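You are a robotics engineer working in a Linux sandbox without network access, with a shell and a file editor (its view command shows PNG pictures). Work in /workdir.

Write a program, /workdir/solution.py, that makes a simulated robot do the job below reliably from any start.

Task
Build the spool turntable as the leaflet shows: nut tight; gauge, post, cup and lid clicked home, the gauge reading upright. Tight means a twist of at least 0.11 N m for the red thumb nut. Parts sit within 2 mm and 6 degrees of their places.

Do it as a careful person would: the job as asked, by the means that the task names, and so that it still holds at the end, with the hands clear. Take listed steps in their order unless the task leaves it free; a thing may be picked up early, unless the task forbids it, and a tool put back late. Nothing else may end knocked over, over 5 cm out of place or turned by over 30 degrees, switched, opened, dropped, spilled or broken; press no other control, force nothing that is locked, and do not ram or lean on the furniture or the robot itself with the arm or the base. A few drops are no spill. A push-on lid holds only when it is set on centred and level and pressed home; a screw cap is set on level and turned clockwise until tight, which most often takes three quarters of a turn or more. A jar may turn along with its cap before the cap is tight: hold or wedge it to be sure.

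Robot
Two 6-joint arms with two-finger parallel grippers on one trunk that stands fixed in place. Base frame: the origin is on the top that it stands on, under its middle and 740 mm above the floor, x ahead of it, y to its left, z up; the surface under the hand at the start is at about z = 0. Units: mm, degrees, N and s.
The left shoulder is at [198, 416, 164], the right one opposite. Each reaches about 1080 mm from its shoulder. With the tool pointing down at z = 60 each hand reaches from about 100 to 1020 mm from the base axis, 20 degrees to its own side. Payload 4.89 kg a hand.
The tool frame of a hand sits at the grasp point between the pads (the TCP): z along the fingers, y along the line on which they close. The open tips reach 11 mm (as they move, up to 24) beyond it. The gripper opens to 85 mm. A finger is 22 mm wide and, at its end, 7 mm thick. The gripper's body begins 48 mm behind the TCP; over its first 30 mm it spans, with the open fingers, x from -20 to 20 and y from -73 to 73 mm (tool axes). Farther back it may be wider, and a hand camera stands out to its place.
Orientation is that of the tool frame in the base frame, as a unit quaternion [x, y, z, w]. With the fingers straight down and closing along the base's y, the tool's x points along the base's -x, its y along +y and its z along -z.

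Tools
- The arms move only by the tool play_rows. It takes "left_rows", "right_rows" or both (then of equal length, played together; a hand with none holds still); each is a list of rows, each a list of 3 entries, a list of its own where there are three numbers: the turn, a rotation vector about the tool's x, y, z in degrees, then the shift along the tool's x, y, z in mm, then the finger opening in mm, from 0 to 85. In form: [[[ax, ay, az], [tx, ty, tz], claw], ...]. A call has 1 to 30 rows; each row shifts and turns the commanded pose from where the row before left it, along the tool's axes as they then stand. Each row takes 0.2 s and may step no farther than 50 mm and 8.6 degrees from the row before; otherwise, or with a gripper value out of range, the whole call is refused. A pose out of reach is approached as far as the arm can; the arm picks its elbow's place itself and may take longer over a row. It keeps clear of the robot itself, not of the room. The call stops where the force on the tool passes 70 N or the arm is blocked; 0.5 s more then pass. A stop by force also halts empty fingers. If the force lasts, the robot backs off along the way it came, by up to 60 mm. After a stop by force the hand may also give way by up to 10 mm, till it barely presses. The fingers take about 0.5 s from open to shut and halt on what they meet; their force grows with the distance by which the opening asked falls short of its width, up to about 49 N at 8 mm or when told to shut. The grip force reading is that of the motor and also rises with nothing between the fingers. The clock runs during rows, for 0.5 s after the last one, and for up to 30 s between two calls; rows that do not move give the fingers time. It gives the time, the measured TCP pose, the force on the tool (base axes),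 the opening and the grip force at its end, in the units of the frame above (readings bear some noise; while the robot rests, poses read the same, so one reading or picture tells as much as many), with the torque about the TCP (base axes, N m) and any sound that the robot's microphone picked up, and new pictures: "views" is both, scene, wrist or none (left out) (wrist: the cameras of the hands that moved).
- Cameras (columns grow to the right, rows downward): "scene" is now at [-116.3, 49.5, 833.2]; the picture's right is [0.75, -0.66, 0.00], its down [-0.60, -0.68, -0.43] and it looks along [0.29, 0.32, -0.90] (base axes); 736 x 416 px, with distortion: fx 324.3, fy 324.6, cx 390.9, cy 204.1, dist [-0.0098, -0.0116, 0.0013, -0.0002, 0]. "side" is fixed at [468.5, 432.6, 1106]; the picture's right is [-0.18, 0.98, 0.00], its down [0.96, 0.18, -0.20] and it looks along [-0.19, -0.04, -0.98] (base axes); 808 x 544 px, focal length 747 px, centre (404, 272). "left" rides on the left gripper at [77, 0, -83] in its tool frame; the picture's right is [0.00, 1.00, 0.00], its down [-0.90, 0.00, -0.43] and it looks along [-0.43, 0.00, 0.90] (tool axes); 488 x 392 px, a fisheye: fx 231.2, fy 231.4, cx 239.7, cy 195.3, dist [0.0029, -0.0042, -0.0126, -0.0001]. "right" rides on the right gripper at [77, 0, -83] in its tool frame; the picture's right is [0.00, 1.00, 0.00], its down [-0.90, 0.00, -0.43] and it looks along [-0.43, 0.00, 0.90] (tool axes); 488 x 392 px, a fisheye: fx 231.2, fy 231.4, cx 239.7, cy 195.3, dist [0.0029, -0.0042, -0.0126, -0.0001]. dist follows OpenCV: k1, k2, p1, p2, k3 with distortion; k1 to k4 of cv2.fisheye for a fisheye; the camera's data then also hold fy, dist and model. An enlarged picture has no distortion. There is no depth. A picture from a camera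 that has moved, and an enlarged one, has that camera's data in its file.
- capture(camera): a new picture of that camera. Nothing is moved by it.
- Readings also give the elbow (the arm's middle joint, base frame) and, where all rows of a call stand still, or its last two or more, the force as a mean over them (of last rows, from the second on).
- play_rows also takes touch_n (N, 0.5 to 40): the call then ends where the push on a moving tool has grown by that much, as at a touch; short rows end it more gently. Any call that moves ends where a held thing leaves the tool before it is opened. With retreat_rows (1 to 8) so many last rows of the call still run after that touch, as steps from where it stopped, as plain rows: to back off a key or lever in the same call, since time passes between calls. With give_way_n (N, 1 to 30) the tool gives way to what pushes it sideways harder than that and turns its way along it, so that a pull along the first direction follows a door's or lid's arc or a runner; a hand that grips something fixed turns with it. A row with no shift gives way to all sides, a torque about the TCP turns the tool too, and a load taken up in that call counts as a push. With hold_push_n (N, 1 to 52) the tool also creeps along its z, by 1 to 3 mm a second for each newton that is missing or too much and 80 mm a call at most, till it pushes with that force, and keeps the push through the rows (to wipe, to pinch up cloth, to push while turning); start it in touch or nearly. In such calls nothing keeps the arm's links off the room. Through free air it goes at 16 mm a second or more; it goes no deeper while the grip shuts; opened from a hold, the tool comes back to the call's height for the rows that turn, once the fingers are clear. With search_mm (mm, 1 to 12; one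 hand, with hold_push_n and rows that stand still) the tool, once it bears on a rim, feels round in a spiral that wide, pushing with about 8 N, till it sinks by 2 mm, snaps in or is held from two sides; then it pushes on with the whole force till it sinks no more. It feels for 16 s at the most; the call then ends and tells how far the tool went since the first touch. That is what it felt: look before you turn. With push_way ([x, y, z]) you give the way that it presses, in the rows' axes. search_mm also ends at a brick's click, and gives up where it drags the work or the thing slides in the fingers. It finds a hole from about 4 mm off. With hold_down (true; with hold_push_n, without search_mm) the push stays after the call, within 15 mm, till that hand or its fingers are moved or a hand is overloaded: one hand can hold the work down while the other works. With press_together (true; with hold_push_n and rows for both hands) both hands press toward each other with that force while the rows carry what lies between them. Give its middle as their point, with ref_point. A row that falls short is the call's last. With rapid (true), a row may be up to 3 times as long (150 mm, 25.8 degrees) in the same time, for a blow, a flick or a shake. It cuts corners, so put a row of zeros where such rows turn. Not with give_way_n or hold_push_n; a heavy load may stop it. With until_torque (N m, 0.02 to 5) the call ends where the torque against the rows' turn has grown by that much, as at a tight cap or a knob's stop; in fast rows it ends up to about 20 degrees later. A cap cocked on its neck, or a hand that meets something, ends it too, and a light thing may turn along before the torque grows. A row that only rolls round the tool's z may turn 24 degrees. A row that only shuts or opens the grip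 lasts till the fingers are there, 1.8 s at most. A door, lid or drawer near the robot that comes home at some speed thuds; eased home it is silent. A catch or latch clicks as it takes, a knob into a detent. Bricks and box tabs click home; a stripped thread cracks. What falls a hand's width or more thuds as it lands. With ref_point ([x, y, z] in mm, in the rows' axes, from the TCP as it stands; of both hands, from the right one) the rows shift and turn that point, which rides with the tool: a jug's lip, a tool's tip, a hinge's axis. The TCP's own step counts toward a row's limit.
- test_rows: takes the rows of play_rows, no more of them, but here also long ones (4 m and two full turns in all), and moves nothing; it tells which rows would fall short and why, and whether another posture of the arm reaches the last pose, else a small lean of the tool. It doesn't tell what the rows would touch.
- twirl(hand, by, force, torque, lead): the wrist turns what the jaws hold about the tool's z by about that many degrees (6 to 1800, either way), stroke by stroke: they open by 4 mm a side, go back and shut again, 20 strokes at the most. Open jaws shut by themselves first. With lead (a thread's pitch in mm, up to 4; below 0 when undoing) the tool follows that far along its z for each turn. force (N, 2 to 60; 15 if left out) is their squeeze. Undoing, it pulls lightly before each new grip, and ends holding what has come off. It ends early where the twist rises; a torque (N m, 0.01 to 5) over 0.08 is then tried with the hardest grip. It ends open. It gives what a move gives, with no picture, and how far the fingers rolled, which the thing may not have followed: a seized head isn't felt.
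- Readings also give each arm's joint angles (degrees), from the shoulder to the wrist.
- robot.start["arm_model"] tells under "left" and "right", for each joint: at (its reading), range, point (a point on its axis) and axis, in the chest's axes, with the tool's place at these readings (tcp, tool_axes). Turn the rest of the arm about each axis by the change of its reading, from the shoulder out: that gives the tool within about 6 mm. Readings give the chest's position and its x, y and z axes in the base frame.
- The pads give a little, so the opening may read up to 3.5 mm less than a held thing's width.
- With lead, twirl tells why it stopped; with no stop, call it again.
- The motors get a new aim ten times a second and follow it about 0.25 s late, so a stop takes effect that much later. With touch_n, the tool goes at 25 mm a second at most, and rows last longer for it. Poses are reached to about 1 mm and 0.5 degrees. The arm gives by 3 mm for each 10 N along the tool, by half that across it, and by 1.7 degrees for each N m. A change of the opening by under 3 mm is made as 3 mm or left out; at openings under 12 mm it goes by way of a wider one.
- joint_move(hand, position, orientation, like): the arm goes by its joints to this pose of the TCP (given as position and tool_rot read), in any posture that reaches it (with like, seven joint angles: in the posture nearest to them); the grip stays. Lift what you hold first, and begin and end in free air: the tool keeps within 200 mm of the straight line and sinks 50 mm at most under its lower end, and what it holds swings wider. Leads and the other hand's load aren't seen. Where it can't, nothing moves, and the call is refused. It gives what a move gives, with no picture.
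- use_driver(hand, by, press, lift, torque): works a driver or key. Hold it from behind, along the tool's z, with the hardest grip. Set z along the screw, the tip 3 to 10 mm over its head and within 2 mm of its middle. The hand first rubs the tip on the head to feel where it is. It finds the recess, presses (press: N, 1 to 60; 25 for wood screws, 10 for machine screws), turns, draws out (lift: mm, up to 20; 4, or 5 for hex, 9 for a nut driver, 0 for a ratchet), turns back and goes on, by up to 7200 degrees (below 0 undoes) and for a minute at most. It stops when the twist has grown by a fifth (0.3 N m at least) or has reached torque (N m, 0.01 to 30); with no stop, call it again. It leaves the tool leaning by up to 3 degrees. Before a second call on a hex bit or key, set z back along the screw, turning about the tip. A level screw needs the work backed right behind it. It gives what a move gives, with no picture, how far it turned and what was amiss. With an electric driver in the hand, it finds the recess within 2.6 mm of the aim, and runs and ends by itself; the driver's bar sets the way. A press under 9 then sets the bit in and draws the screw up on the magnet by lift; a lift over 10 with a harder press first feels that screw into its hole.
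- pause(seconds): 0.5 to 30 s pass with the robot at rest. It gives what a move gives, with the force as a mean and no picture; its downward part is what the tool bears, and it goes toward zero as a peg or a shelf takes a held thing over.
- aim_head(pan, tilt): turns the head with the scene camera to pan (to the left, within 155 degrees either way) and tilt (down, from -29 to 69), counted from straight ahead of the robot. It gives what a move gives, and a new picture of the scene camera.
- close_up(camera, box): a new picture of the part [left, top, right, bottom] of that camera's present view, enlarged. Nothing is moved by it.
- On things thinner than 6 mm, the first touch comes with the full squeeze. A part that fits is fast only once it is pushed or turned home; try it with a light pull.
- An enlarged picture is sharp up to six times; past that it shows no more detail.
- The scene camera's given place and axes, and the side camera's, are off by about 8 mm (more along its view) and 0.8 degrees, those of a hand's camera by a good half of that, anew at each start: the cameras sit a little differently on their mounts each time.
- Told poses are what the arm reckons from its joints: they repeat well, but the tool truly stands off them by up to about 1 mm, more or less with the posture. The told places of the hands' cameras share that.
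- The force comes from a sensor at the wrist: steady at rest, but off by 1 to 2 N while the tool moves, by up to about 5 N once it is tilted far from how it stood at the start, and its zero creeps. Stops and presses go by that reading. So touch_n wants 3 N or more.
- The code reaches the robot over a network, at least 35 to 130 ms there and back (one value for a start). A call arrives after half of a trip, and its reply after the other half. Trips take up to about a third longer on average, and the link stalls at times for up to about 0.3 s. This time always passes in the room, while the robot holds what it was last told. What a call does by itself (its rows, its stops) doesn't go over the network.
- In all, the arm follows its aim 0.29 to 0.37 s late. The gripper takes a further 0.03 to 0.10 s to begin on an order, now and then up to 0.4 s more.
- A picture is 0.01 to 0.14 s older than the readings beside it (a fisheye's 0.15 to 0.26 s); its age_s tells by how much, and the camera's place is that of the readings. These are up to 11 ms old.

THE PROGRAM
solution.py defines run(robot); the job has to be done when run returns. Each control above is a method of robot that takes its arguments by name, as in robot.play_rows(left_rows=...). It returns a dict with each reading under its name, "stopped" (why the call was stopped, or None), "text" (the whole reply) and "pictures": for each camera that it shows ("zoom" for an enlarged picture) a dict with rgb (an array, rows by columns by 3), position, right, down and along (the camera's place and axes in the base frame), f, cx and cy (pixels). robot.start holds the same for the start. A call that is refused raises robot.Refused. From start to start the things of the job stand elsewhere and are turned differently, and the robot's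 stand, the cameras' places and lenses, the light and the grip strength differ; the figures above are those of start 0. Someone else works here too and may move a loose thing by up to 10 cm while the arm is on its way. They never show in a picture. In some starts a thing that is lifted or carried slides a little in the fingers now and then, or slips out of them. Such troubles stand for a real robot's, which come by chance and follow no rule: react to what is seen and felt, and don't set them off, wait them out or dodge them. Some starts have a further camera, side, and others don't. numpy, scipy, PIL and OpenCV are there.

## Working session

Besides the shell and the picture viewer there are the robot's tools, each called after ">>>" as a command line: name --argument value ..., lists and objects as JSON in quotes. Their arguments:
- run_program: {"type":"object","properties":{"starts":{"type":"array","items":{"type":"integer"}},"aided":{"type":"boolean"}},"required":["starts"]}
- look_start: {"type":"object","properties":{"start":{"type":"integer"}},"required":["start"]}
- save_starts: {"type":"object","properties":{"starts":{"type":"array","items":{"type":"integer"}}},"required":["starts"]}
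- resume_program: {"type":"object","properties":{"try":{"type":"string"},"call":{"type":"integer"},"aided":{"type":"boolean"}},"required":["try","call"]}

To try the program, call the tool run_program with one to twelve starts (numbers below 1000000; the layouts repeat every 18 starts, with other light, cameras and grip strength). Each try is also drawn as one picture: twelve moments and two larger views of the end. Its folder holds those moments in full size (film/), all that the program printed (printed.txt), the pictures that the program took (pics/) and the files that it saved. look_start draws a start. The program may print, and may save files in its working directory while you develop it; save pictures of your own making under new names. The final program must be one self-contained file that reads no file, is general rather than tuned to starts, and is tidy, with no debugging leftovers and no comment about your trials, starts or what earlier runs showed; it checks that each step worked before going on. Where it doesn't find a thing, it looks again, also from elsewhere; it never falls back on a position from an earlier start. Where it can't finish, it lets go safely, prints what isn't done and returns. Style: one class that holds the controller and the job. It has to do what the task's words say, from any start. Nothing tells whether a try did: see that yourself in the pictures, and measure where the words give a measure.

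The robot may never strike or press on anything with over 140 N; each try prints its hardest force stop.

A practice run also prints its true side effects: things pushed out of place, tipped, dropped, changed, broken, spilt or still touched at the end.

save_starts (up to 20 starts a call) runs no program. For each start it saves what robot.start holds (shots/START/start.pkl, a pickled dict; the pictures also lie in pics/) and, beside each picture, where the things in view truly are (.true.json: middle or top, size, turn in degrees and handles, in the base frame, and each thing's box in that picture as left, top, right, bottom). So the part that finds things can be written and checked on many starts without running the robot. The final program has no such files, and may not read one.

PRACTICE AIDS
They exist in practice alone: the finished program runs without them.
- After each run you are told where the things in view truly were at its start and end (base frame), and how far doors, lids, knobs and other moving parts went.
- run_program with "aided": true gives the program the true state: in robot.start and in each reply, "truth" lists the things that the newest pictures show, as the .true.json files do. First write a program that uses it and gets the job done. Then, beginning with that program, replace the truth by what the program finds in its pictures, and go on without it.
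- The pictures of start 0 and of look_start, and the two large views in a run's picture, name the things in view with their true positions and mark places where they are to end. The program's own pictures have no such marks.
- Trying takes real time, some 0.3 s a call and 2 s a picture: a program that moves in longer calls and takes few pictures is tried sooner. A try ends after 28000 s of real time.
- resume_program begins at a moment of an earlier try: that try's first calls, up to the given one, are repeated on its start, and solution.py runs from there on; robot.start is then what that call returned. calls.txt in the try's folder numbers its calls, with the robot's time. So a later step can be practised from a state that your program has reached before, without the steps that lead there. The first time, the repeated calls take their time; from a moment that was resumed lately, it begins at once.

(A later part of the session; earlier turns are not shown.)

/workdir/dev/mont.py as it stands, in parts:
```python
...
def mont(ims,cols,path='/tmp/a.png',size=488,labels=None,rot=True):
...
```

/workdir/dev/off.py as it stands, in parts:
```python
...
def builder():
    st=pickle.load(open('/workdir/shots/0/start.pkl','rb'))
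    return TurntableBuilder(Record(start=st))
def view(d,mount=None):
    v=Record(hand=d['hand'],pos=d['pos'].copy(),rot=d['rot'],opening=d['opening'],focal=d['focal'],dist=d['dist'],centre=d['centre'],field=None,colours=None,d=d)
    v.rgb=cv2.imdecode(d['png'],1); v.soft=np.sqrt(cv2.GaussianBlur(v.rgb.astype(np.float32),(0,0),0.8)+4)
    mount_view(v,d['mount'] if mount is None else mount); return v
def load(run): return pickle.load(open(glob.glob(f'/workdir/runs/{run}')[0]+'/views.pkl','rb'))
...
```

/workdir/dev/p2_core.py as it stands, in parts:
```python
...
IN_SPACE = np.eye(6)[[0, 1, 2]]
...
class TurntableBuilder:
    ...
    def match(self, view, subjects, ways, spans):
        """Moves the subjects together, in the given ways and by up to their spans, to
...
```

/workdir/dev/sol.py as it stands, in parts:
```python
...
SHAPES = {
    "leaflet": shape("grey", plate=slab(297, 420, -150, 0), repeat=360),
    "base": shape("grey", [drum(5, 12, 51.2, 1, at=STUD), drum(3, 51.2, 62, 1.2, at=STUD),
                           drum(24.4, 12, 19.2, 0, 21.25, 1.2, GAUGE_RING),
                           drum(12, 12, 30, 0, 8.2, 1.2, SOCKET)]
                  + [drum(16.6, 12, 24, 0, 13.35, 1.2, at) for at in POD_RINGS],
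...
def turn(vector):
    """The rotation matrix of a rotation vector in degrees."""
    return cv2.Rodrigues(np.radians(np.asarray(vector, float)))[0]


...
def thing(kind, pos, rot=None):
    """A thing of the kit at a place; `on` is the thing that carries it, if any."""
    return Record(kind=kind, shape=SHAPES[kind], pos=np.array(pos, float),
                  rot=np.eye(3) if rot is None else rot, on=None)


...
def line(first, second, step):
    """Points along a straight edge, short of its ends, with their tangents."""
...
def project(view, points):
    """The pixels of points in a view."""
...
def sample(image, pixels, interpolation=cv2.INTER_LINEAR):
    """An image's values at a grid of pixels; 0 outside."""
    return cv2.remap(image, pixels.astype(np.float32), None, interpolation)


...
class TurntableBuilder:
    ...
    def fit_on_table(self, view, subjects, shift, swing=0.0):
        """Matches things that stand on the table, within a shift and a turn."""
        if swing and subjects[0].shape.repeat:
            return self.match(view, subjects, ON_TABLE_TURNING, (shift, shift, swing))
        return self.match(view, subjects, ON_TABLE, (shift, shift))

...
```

```bash
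cd /workdir/dev && cat p3_find.py build.sh t_rec.py t_cal.py off.py mont.py lay.py
```

```text
    def fit_on_table(self, view, subjects, shift, swing=0.0):
        """Matches things that stand on the table, within a shift and a turn."""
        if swing and subjects[0].shape.repeat:
            return self.match(view, subjects, ON_TABLE_TURNING, (shift, shift, swing))
        return self.match(view, subjects, ON_TABLE, (shift, shift))

    def has_room(self, item):
        """Whether a thing could stand where it seems to, beside the known ones."""
        inner = min(item.shape.plate.half) if item.shape.reach > 60 else item.shape.reach
        points = np.vstack([ring(item.pos, share * inner, 1, 8)[0] for share in (0.1, 0.7)])
        return all(gaps(other, points).min() > 0 for other in self.things)

    def spot(self, kind, views, around, reach):
        """The best sighting of a thing of this kind round a point, if there is a good one."""
        guesses = [(suits, item, view) for view in views
                   for suits, item in likely_places(view, kind, around, reach)
                   if self.has_room(item)]
        best, least = None, 0.3
        for suits, item, view in sorted(guesses, key=lambda guess: -guess[0])[:10]:
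            for half_turn in (0, 180) if kind == "base" else (0,):
                item = thing(kind, item.pos, turn([0, 0, half_turn]) @ item.rot)
                score = self.fit_on_table(view, [item], 12, {"cage": 30, "gauge": 90}.get(kind, 7))
                score *= self.colour_share(view, item) * np.sqrt(suits)
                if score > least and self.has_room(item):
                    best, least = item, score
        return best

    def overlook(self, hand, places):
        """Pictures from above the places, each given as x, y and the tool's yaw."""
        views = []
        for x, y, yaw in places:
            self.travel(hand, np.array([x, y, 285.0]), stance(yaw), 85, lowest=285)
            views.append(self.look(hand))
        return views

    def take_stock(self, views, kinds):
        """Adds the things of these kinds that the views show; returns the kinds not found."""
        missing = []
        for kind in kinds:
            around, reach = ((560, 450), 260) if kind == "leaflet" else ((300, 440), 480)
            item = self.spot(kind, views, around, reach)
            if item is None:
                missing.append(kind)
            else:
                self.things.append(item)
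        return missing

    def known(self, kind):
        return next((item for item in self.things if item.kind == kind), None)

    def survey(self):
        """Calibrates both cameras and finds the whole kit."""
        views = []
        for hand, mark in (("right", "gauge"), ("left", "cage")):
            self.bring_in(hand)
            views += self.overlook(hand, LOOKOUTS[hand][:3])
            self.things = []
            self.take_stock(views, [kind for kind in KIT if kind in ("leaflet", "base", "spool", mark)])
            self.calibrate(hand, self.known(mark))
            for view in views[-3:]:
                view.pos = view.pos - self.table[hand] * UP
                mount_view(view, self.mount[hand])
        self.things = []
        missing = self.take_stock(views, KIT)
        if missing:
            raise RuntimeError("not found: " + ", ".join(missing))
        tray = self.known("tray")
        for seat in TRAY_SEATS:
            ball = thing("ball", tray.pos + tray.rot @ (*seat, tray.shape.plate.top))
            ball.on = tray
            self.things.append(ball)

    def vantage(self, hand, point, swing, pitch, distance):
        """The nearest pose to a wished one that looks along the tool at a point."""
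        facing = degrees(atan2(point[1] - 420 * SIDES[hand], point[0] - 60))
        points = hand_points(85)
        changes = product((0, 15, -15, 30, -30, 50, -50), (0, -10, 10, -20, -30), (0, 25, 60))
        for more_swing, more_pitch, further in sorted(changes, key=lambda c: np.abs(c) @ (1, 2.5, 0.6)):
            rot = stance(facing + swing + more_swing, pitch + more_pitch)
            pos = point - (distance + further) * rot[:, 2]
            if wrist_roll(hand, pos, rot) is not None and self.room(points @ rot.T + pos).min() > 25:
                yield pos, rot

    def calibrate(self, hand, mark):
        """Finds how the camera sits on the hand, and the table's height, from several
        views of one part."""
        views, start = [], mark.pos.copy()
        for wish in ((0, 0, 150), (0, -30, 80), (75, 0, 70), (40, 22, 90), (-40, 22, 90), (-75, 0, 70)):
            pos, rot = next(self.vantage(hand, start + mark.shape.top * UP, *wish))
            self.travel(hand, pos, rot, 85, lowest=95)
            view = self.look(hand, start + mark.shape.top / 2 * UP, mark.shape.reach + 18)
            if not views:
                self.fit_on_table(view, [mark], 14, mark.shape.repeat / 2 if mark.kind == "cage" else 90)
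            score = self.match(view, [mark], np.eye(6)[[0, 1, 2, 5]], (10, 10, 12, 2))
            self.note('calibrate', score, mark.pos, heading(mark.rot))
            view.seen = ((view.seen[0] - mark.pos) @ mark.rot, *view.seen[1:])
            views.append(view)
        yaw = heading(mark.rot)

        def misses(guess):
            each = []
            for view in views:
                mount_view(view, guess[:6])
                local, pixels, normals = view.seen
                points = (1 + guess[10] / 100) * local @ turn([0, 0, yaw + guess[9]]).T
                miss = ((pixels - project(view, points + start + guess[6:9])) * normals).sum(1)
                each.append(miss * np.linalg.norm(start - view.eye) / view.focal[0])
            return np.concatenate(each)

        guess = np.zeros(11)
        spread = np.array([5, 5, 5, 0.5, 0.5, 0.5, 50, 50, 1.0, 20, 0.3])
        for scale in (5, 1, 0.3, 0.15):
            now = misses(guess)
            slopes = np.column_stack([(now - misses(guess + step)) * 100 for step in np.eye(11) / 100])
            guess += robust_step(np.vstack([slopes, np.diag(0.3 / spread)]),
                                 np.r_[now, -0.3 * guess / spread], scale, np.zeros(11))
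        self.note('mount', guess, np.median(np.abs(misses(guess))))
        self.mount[hand], self.table[hand] = guess[:6], self.table[hand] + guess[8]
        self.aim[hand] = (self.aim[hand][0] - guess[8] * UP, self.aim[hand][1])
        mark.pos, mark.rot = start + (*guess[6:8], 0), turn([0, 0, yaw + guess[9]])

    def note(self, *words):
        print(f"{self.state['time_s']:.0f}", *(np.round(w, 2) if isinstance(w, (float, np.ndarray)) else w for w in words))
#!/bin/bash
# usage: build.sh [tail files]
cd /workdir/dev; cat p[0-9]_*.py > /workdir/dev/sol.py; cat sol.py "$@" > /workdir/solution.py; python3 -m py_compile /workdir/solution.py


import pickle, copy, time
np.set_printoptions(precision=2, suppress=True, linewidth=200)
VIEWS = []
_look = TurntableBuilder.look
def look(self, hand, at=None, radius=0.0):
    v = _look(self, hand, at, radius)
    VIEWS.append(dict(hand=hand, pos=v.pos.copy(), rot=v.rot, opening=v.opening, focal=v.focal, dist=v.dist, centre=v.centre,
                      png=cv2.imencode('.png', v.rgb)[1], mount=self.mount[hand].copy(), table=self.table[hand], at=None if at is None else np.array(at), tag=getattr(self, 'tag', ''), t=self.state['time_s'],
                      things=[(t.kind, t.pos.copy(), t.rot.copy(), t.on.kind if t.on else None, bool(self.held and self.held.part is t)) for t in self.things]))
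    return v
TurntableBuilder.look = look
def dump():
    pickle.dump(VIEWS, open('views.pkl', 'wb'))
    open('log.txt', 'w').write('\n'.join(LOG))
LOG = []
COUNT = [0]
class Spy:
    def __init__(self, robot): self.r = robot; self.start = robot.start; self.Refused = robot.Refused
    def __getattr__(self, name):
        def f(**k):
            COUNT[0] += 1
            r = getattr(self.r, name)(**k)
            h = 'left' if 'left_rows' in k or k.get('hand') == 'left' or k.get('camera') == 'left' else 'right'
            o = {a: (b if not a.endswith('rows') else f'{len(b)} rows, claw {b[-1][2]:.1f}') for a, b in k.items()}
            if name == 'test_rows': LOG.append(f"#{COUNT[0]} test {o} {r['text'][:200]}")
            elif h + '_position' in r and name not in ('capture', 'close_up'):
                LOG.append(f"#{COUNT[0]} {r['time_s']} {name} {o} -> {r[h + '_position']} F{r[h + '_ft_force']} T{r[h + '_wrist_torque']} w{r[h + '_width']} g{r[h + '_gripper_force']} q{r[h + '_joint angles']} stop={r['stopped']} "
                           + ' | '.join(l for l in r['text'].split('\n') if not l.startswith(('left_', 'right_', 'time_s', 'chest', 'head pan')))[:600]
                           + (' TRUTH ' + ' '.join(f"{t['name']}{t['centre']}y{t['yaw']}t{t['tilt']}" for t in r['truth']) if r.get('truth') else ''))
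            else: LOG.append(f"#{COUNT[0]} {name}")
            return r
        return f
_init = TurntableBuilder.__init__
TurntableBuilder.__init__ = lambda self, robot: _init(self, Spy(robot))
def note(self, *words):
    text = ' '.join([f"#{COUNT[0]} {self.state['time_s']:.0f}s"] + [str(np.round(w, 2) if isinstance(w, (float, np.ndarray)) else w) for w in words])
    LOG.append('   NOTE ' + text)
TurntableBuilder.note = note

def run(robot):
    b = TurntableBuilder(robot)
    try:
        b.survey()
        for t in b.things: print(t.kind, t.pos.round(1), round(heading(t.rot), 1), end='; ')
        print()
        for hand, marks in (('left', ['cage']), ('right', ['gauge'])):
            b.bring_in(hand)
            b.calibrate(hand, b.known(marks[0]))
            base = b.known('base')
            b.tag = 'base'
            sites = [STUD, *POD_RINGS] if hand == 'left' else [STUD, GAUGE_RING, SOCKET]
            for site in sites:
                for wish in ((0, 0, 60), (60, 0, 60), (-60, 0, 60)):
                    P = base.pos + base.rot @ (*site, 62 if site == STUD else 25)
                    pr = next(b.vantage(hand, P, *wish), None)
                    if pr is None: continue
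                    b.travel(hand, *pr, 85)
                    v = b.look(hand); sc = b.fit_on_table(v, [base], 8, 4)
                    if sc < 0.25:
                        b.things.remove(base); new = b.spot('base', b.overlook(hand, LOOKOUTS[hand][2:3]), base.pos, 250); base.pos, base.rot = new.pos, new.rot; b.things.append(base); print('moved'); continue
                    b.note('base', sc, base.pos, heading(base.rot))
                    b.look(hand, base.pos + base.rot @ (*site, 40 if site == STUD else 20), 32)
            if hand == 'left':
                b.tag = 'tray'
                for wish in ((0, 0, 50), (70, 0, 50), (-70, 0, 50), (0, -35, 50), (0, 20, 50)):
                    P = b.known('ball').pos
                    b.travel(hand, *next(b.vantage(hand, P, *wish)), 85)
                    b.look(hand); b.look(hand, P + 6 * UP, 18)
    finally:
        dump()
import sys,pickle,time,glob,re; sys.path.insert(0,'/workdir/dev')
from sol import *
import sol
from mont import mont
np.set_printoptions(precision=2,suppress=True,linewidth=220)
def builder():
    st=pickle.load(open('/workdir/shots/0/start.pkl','rb'))
    return TurntableBuilder(Record(start=st))
def view(d,mount=None):
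    v=Record(hand=d['hand'],pos=d['pos'].copy(),rot=d['rot'],opening=d['opening'],focal=d['focal'],dist=d['dist'],centre=d['centre'],field=None,colours=None,d=d)
    v.rgb=cv2.imdecode(d['png'],1); v.soft=np.sqrt(cv2.GaussianBlur(v.rgb.astype(np.float32),(0,0),0.8)+4)
    mount_view(v,d['mount'] if mount is None else mount); return v
def load(run): return pickle.load(open(glob.glob(f'/workdir/runs/{run}')[0]+'/views.pkl','rb'))
def world(d):
    T=[thing(k,p,r) for k,p,r,on,h in d['things']]
    for t,(k,p,r,on,h) in zip(T,d['things']):
        t.on=next((u for u in T if u.kind==on),None); t.isheld=h
    return T
def draw(b,v,subjects,scale=1,col=(255,0,255),im=None,gain=True):
    if im is None:
        im=v.rgb.astype('f4'); im=np.clip(im*(230/np.percentile(im,99.5) if gain else 1),0,255).astype('u1')
        im=cv2.resize(im,None,fx=scale,fy=scale,interpolation=cv2.INTER_CUBIC)
    for s in subjects:
        P,px,n,_=b.outline(v,[s],ON_TABLE)
        for u in (px+.5)*scale-.5: cv2.circle(im,(int(round(u[0])),int(round(u[1]))),0 if scale<1.5 else 1,col,-1)
    return im
def truth(run,when='start'):
    pass
import numpy as np, cv2
from PIL import Image
def mont(ims,cols,path='/tmp/a.png',size=488,labels=None,rot=True):
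    rows=(len(ims)+cols-1)//cols; W=np.zeros((rows*size,cols*size,3),np.uint8)
    for j,im in enumerate(ims):
        if rot: im=im[::-1,::-1]
        s=size/max(im.shape[:2]); im=cv2.resize(np.ascontiguousarray(im),None,fx=s,fy=s,interpolation=cv2.INTER_AREA if s<1 else cv2.INTER_CUBIC)[:size,:size].copy()
        if labels: cv2.putText(im,str(labels[j]),(4,14),cv2.FONT_HERSHEY_SIMPLEX,.45,(255,255,0),1)
        W[(j//cols)*size:(j//cols)*size+im.shape[0],(j%cols)*size:(j%cols)*size+im.shape[1]]=im
    Image.fromarray(W).save(path)
import json,glob,numpy as np
def truth(s):
    out={}
    for f in glob.glob(f'/workdir/shots/{s}/pics/*.true.json'):
        d=json.load(open(f)); L=d if isinstance(d,list) else d.get('things',d)
        for t in L:
            out[(t['name'],tuple(t['centre']))]=t
    return list(out.values())
def table(l):
    T={}
    for s in (l,l+18):
        for t in truth(s): T[(t['name'],tuple(t['centre']))]=t
    return list(T.values())
if __name__=='__main__':
  for l in range(18):
    T=table(l); s=f'{l:2d} '
    for n in ['turntable base','race disc','ball cage','desiccant pod','spool platter','sample spool','red thumb nut','wiper post','felt plug']:
        s+=' '+n.split()[-1][:4]+':'+'/'.join('%d,%d'%tuple(t['centre'][:2])+(',%d'%t['yaw'] if n.endswith('base') else '') for t in T if t['name']==n)
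    b=[t['centre'] for t in T if t['name']=='steel ball']; s+=' tray:%d,%d(%d)'%(*np.mean(b,0)[:2],len(b))
    print(s)
```

```bash
cd /workdir; ls runs | tail -20; ls runs/017_start3; ls start0/pics; cd dev; python3 lay.py
```

```text
003_start0
004_start0
005_start0
006_start0
007_start0
009_start13
010_start0
010_start31
011_start0
012_start0
013_start0
014_start1
015_start0
016_start10
016_start11
016_start16
016_start17
016_start3
016_start4
017_start3
calls.txt
film
film.png
pics
printed.txt
solution.py
views.pkl
000_left.json
000_left.png
000_right.json
000_right.png
000_scene.json
000_scene.png
000_side.json
000_side.png
 0  base:312,419,-98 disc:270,618 cage:221,767 pod:310,719/458,822 plat:191,222 spoo:484,95 nut:280,80 post:379,221 plug:382,150 tray:406,662(6)
 1  base:258,436,-102 disc:188,628 cage:173,758 pod:281,774/454,779 plat:143,231 spoo:463,147 nut:73,134 post:305,271 plug:357,237 tray:303,664(6)
 2  base:252,443,-81 disc:100,644 cage:149,802 pod:222,686/262,836 plat:60,285 spoo:420,126 nut:160,149 post:216,247 plug:342,293 tray:308,667(6)
 3  base:298,423,-91 disc:241,625 cage:169,762 pod:276,811/581,754 plat:189,225 spoo:523,111 nut:163,118 post:360,247 plug:476,223 tray:415,650(6)
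 4  base:210,419,-92 disc:72,627 cage:123,778 pod:240,707/411,717 plat:188,217 spoo:403,112 nut:9,235 post:296,268 plug:294,166 tray:323,667(6)
 5  base:306,430,-98 disc:188,629 cage:281,787 pod:333,692/526,749 plat:289,229 spoo:490,94 nut:128,221 post:478,303 plug:470,208 tray:425,649(6)
 6  base:312,441,-80/311,441,-80 disc:294,643 cage:203,775/202,775 pod:333,808/457,825/332,809/456,825 plat:229,238 spoo:499,82 nut:329,258 post:370,263 plug:447,232/446,232 tray:421,672(10)
 7  base:283,423,-92 disc:81,553 cage:131,770 pod:243,779/426,739 plat:98,248 spoo:433,120 nut:108,125 post:257,223 plug:391,313 tray:339,655(6)
 8  base:309,429,-110 disc:255,624 cage:194,764 pod:309,804/397,816 plat:285,223 spoo:467,117 nut:165,238 post:456,323 plug:532,230 tray:399,672(6)
 9  base:272,415,-94 disc:114,621 cage:105,785 pod:302,801/233,825 plat:66,285 spoo:424,142 nut:140,164 post:275,240 plug:250,166 tray:316,646(6)
10  base:303,426,-97 disc:211,620/210,620 cage:213,780/213,781 pod:409,821/506,718/408,822 plat:266,234 spoo:471,110 nut:152,129 post:414,341/413,341 plug:367,271 tray:412,657(9)
11  base:251,424,-96 disc:88,546 cage:170,781 pod:197,664/279,785 plat:90,280 spoo:376,106 nut:159,106 post:296,272 plug:274,207 tray:307,653(6)
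12  base:249,432,-69 disc:156,640 cage:145,778/146,778 pod:258,818/386,763 plat:97,222 spoo:367,108/367,107 nut:86,120 post:234,273/234,272 plug:265,197 tray:294,682(8)
13  base:366,432,-96 disc:245,628 cage:221,777 pod:372,777/546,712 plat:175,286 spoo:531,105 nut:375,191 post:405,230 plug:393,282 tray:404,663(6)
14  base:242,417,-90 disc:85,593 cage:129,770 pod:250,814/220,694 plat:80,228 spoo:363,102 nut:191,81 post:226,243 plug:223,165 tray:315,651(6)
15  base:295,429,-103 disc:218,659/218,660 cage:245,808 pod:390,802/456,817 plat:287,227 spoo:430,108 nut:161,268 post:434,370 plug:424,200 tray:407,654(8)
16  base:243,418,-82 disc:66,595 cage:88,755 pod:288,798/467,688 plat:183,224 spoo:419,111 nut:3,174 post:316,259 plug:302,189 tray:324,653(6)
17  base:311,438,-102 disc:275,630 cage:139,654 pod:273,727/326,839/327,839 plat:291,222/292,222 spoo:520,126 nut:229,131 post:432,365 plug:466,257 tray:400,678(7)
```

View /workdir/start0/pics/000_side.png

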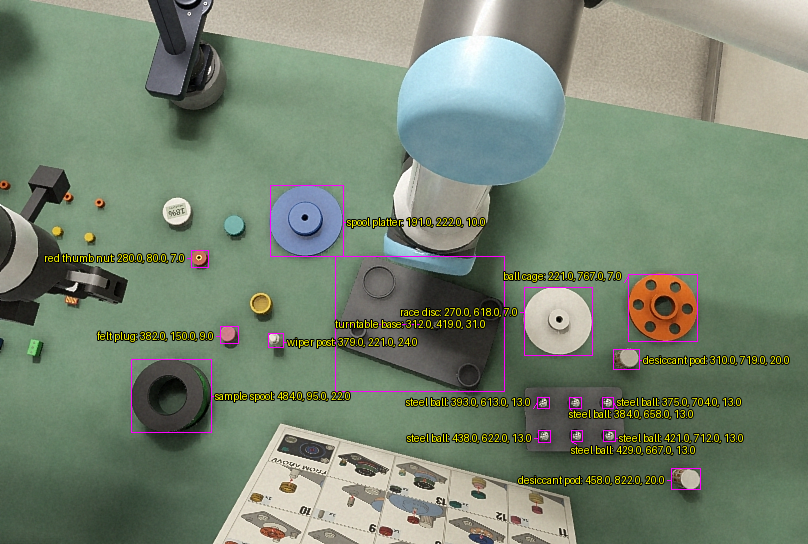

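```bash
cd /workdir/dev && cat cal.py; cat ../runs/017_start3/printed.txt | head -60; tail -15 ../runs/017_start3/calls.txt | cut -c1-250
```

```text
from off import *
from scipy.optimize import least_squares
def observe(b,D,idx,kind,m0):
    V=[]
    for i in idx:
        v=view(D[i],m0); v.pos=v.pos+D[i]['table']*UP; mount_view(v,m0)
        b.things=world(D[i]); mk=b.known(kind)
        b.fit_on_table(v,[mk],14,30 if kind=='cage' else 90)
        sc=b.match(v,[mk],np.eye(6)[[0,1,2,5]],(10,10,12,2)); sc=b.match(v,[mk],np.eye(6)[[0,1,2,5]],(1,1,3,2))
        v.mk=mk; v.sc=sc; v.obs=((v.seen[0]-mk.pos)@mk.rot,*v.seen[1:]); V.append(v)
    return V
def solve(V,m0):
    def res(g,split=False):
        out=[]
        for v in V:
            mount_view(v,g[:6]); L,px,n=v.obs
            P=(1+g[10]/100)*L@turn([0,0,g[9]]).T+g[6:9]
            out.append(((px-project(v,P))*n).sum(1)*np.linalg.norm(g[6:9]-v.eye)/v.focal[0])
        return out if split else np.concatenate(out)
    g=np.r_[m0,V[0].mk.pos[:2],0,heading(V[0].mk.rot),0]
    for fs in (3,.5,.15): g=least_squares(res,g,loss='cauchy',f_scale=fs,x_scale='jac').x
    return g,[round(float(np.median(abs(r))),2) for r in res(g,True)]
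if __name__=='__main__':
    D=load('017_start3'); b=builder(); ims=[]
    for idx,kind in ((range(12,18),'cage'),(range(18,24),'cage'),(range(12,24),'cage'),(range(3,9),'gauge')):
        m0=np.zeros(6)
        for it in range(2):
            V=observe(b,D,idx,kind,m0); g,r=solve(V,m0); m0=g[:6]; print(g,r)
        for v in V:
            mount_view(v,m0); b.things=[v.mk]; sc=b.match(v,[v.mk],np.eye(6)[[0,1,2,5]],(2,2,3,2)); print('   ',round(sc,2),v.mk.pos,round(heading(v.mk.rot),2))
            if len(idx)==6 and idx[0]!=18: ims.append(draw(b,v,[v.mk]))
    mont(ims,4,size=488,rot=False)
23 calibrate 0.67 [230.25  34.9   11.16] -7.5
26 calibrate 0.62 [232.78  41.45  12.85] -11.31
31 calibrate 0.68 [239.08  33.25  11.18] -14.81
34 calibrate 0.66 [235.93  29.52   7.63] -11.4
38 calibrate 0.64 [225.89  38.18   7.61] -11.14
41 calibrate 0.64 [230.66  44.03  11.01] -14.62
41 mount [-5.05 -4.01 11.91 -0.42  0.08 -0.35 11.01 -0.33 -0.17  3.48  0.05] 0.06
76 calibrate 0.91 [171.7  760.22  -0.26] 19.23
80 calibrate 0.94 [171.61 760.38  -0.13] 19.28
84 calibrate 0.9 [171.04 763.24  -0.44] 19.23
88 calibrate 0.87 [171.65 762.39  -1.07] 19.18
92 calibrate 0.84 [170.51 759.66  -0.65] 19.18
95 calibrate 0.9 [168.64 759.49  -0.64] 19.22
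95 mount [ 0.03  0.73 -0.75 -0.1   0.48 -0.35 -0.82  4.3  -0.2   0.47  0.31] 0.11
leaflet [567.2 485.1 131.1] -1.6; base [296.2 421.1   0. ] -90.8; tray [415.8 649.5   0. ] -83.0; spool [522.3 111.1   0. ] -0.0; platter [187.8 223.4   0. ] -0.0; race [242.2 625.    0. ] -0.0; cage [169.3 760.9   0. ] 17.2; gauge [236.4  38.8   0. ] -11.0; pod [274.7 809.    0. ] -0.0; pod [581.2 754.6   0. ] -0.0; cup [299.  234.5   0. ] -0.0; lid [401.2 185.8   0. ] -0.0; felt [475.7 221.9   0. ] -0.0; nut [163.  116.8   0. ] -0.0; post [360.6 246.    0. ] -0.0; ball [387.4 692.3   5. ] -0.0; ball [433.  697.9   5. ] -0.0; ball [392.9 646.7   5. ] -0.0; ball [438.6 652.3   5. ] -0.0; ball [398.5 601.    5. ] -0.0; ball [444.2 606.6   5. ] -0.0; 
107 calibrate 0.92 [169.37 761.61   0.58] 19.71
111 calibrate 0.93 [169.37 761.84   0.84] 19.64
116 calibrate 0.9 [169.64 761.26   0.71] 19.67
119 calibrate 0.86 [169.45 761.35   0.53] 19.73
123 calibrate 0.84 [169.14 761.34   0.77] 19.75
127 calibrate 0.9 [169.1  761.79   0.8 ] 19.67
127 mount [-0.44  1.35 -0.71  0.02  0.24  0.22  0.16  0.65  0.24 -0.6   0.1 ] 0.1
133 base 0.51 [297.62 421.84   0.  ] -91.33
137 base 0.44 [298.29 421.71   0.  ] -91.34
142 base 0.49 [297.42 422.57   0.  ] -91.31
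147 base 0.53 [297.76 422.03   0.  ] -91.3
152 base 0.53 [298.48 422.27   0.  ] -91.33
Traceback (most recent call last):
  File "solution.py", line 856, in run
    b.travel(hand, *pr, 85)
    ~~~~~~~~^^^^^^^^^^^^^^^
  File "solution.py", line 573, in travel
    return self.glide(hand, path, 30.0 if self.held else 45.0)
           ~~~~~~~~~~^^^^^^^^^^^^^^^^^^^^^^^^^^^^^^^^^^^^^^^^^
  File "solution.py", line 514, in glide
    raise RuntimeError(f"the {hand} hand fell short")
RuntimeError: the left hand fell short
91 137.2 s close_up
92 137.4 s test_rows
93 142.5 s play_rows
94 142.6 s capture
95 142.7 s close_up
96 142.8 s test_rows
97 147.2 s play_rows
98 147.2 s capture
99 147.4 s close_up
100 147.5 s test_rows
101 152.4 s play_rows
102 152.5 s capture
103 152.7 s close_up
104 152.8 s test_rows
105 158.4 s play_rows
```

```bash
cd /workdir/dev && python3 -c "
from off import *
D=load('017_start3'); b=builder()
ims=[view(D[i]).rgb for i in (3,4,5,6,7,8,12,13,14,15,16,17)]
mont(ims,4,size=330)
for i in (3,4,5,6,7,8,12,13): print(D[i]['focal'], view(D[i]).rgb.shape)
"
```

```text
[1219.7 1219.7] (488, 488, 3)
[1046.4 1046.4] (488, 488, 3)
[985.4 985.4] (488, 488, 3)
[1081.1 1081.1] (488, 488, 3)
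[1081.1 1081.1] (488, 488, 3)
[985.4 985.4] (488, 488, 3)
[752.5 752.5] (488, 488, 3)
[546.1 546.1] (488, 488, 3)
```

View /tmp/a.png

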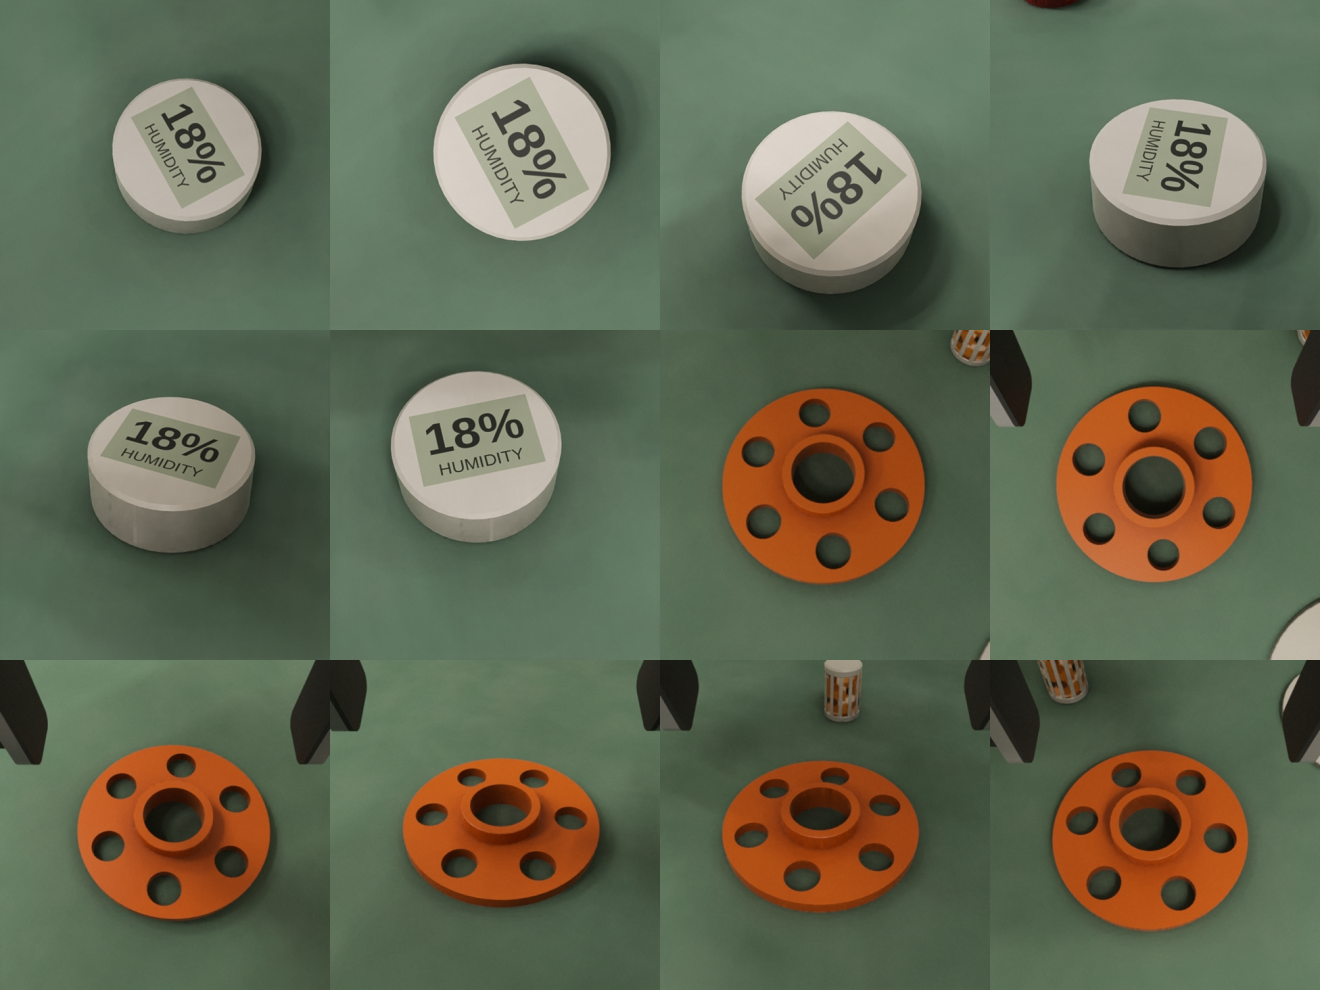

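```bash
cd /workdir/dev && cat > /tmp/g.py <<'E'
from off import *
D=load('017_start3'); b=builder()
m=np.array([-5.05,-4.01,11.91,-0.42,0.08,-0.35])
ims=[]
SHAPES['gauge'].plate=None
def read_heading(view,item):
    count, radii = {"cage": (6,(33,36,39)), "gauge": (2,np.arange(12,17.))}[item.kind]
    angles=np.radians(np.arange(0,360,2.0))
    def shade(radii,h):
        pts=np.dstack([np.outer(radii,np.cos(angles)),np.outer(radii,np.sin(angles)),np.full((len(radii),180),h)])+item.pos
        return sample(view.soft[...,0],project(view,pts)).mean(0)
    s=shade(radii,17.2 if item.kind=='gauge' else 6)
    yaw=degrees(np.angle(-s@np.exp(1j*count*angles)))/count
    if item.kind=='gauge':
        s=shade(np.arange(2,9.),17.2); u=s@np.sin(angles-radians(yaw))/90/s.mean(); print('up',u)
        if u>0: yaw+=180
    return yaw
for i in range(3,9):
    v=view(D[i],m); g=thing('gauge',(236.4,38.8,0)); b.things=[g]
    sc=b.match(v,[g],IN_SPACE,(6,6,4)); 
    yaw=read_heading(v,g); print(sc,g.pos,yaw)
    s=np.arange(-24,24,0.1); X,Y=np.meshgrid(s,-s); P=np.dstack([X,Y,0*X+17.2])@turn([0,0,yaw]).T+g.pos
    im=sample(v.rgb,project(v,P),cv2.INTER_CUBIC)
    for k in range(-20,21,5): cv2.line(im,(240+10*k,0),(240+10*k,479),(255,0,0),1); cv2.line(im,(0,240+10*k),(479,240+10*k),(255,0,0),1)
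    ims.append(im)
for i in range(12,18):
    v=view(D[i]); g=thing('cage',(169.3,760.9,0)); b.things=[g]
    sc=b.fit_on_table(v,[g],8); print(sc,g.pos,read_heading(v,g))
mont(ims,3,size=480,rot=False)
E
cp /tmp/g.py . && python3 g.py
```

```text
up -0.08468613393922964
0.8331060409545898 [236.19  39.8   -0.01] -81.463098296634
up -0.07198077877692001
0.8566880822181702 [236.2   39.88  -0.11] -81.5116466682609
up -0.0785194533850939
0.8467626571655273 [236.35  39.81  -0.21] -76.39292734394961
up -0.08067384691264827
0.822110116481781 [236.07  40.06  -0.32] -81.54109536848559
up -0.08167599002150729
0.7939867377281189 [236.21  39.86  -0.27] -80.57075357356909
up -0.08921438888399084
0.7996463775634766 [236.33  39.84  -0.23] -78.6530558562733
0.6103172302246094 [171.67 760.11   0.  ] 19.226169095670205
0.5569149255752563 [171.62 760.36   0.  ] 19.30436268936623
0.6019057631492615 [171.16 763.17   0.  ] 19.082821794308
0.5833110213279724 [171.8  761.74   0.  ] 19.24050178977944
0.5710963010787964 [170.14 759.46   0.  ] 19.293357144676804
0.6008930802345276 [168.33 759.49   0.  ] 19.227654407699763
```

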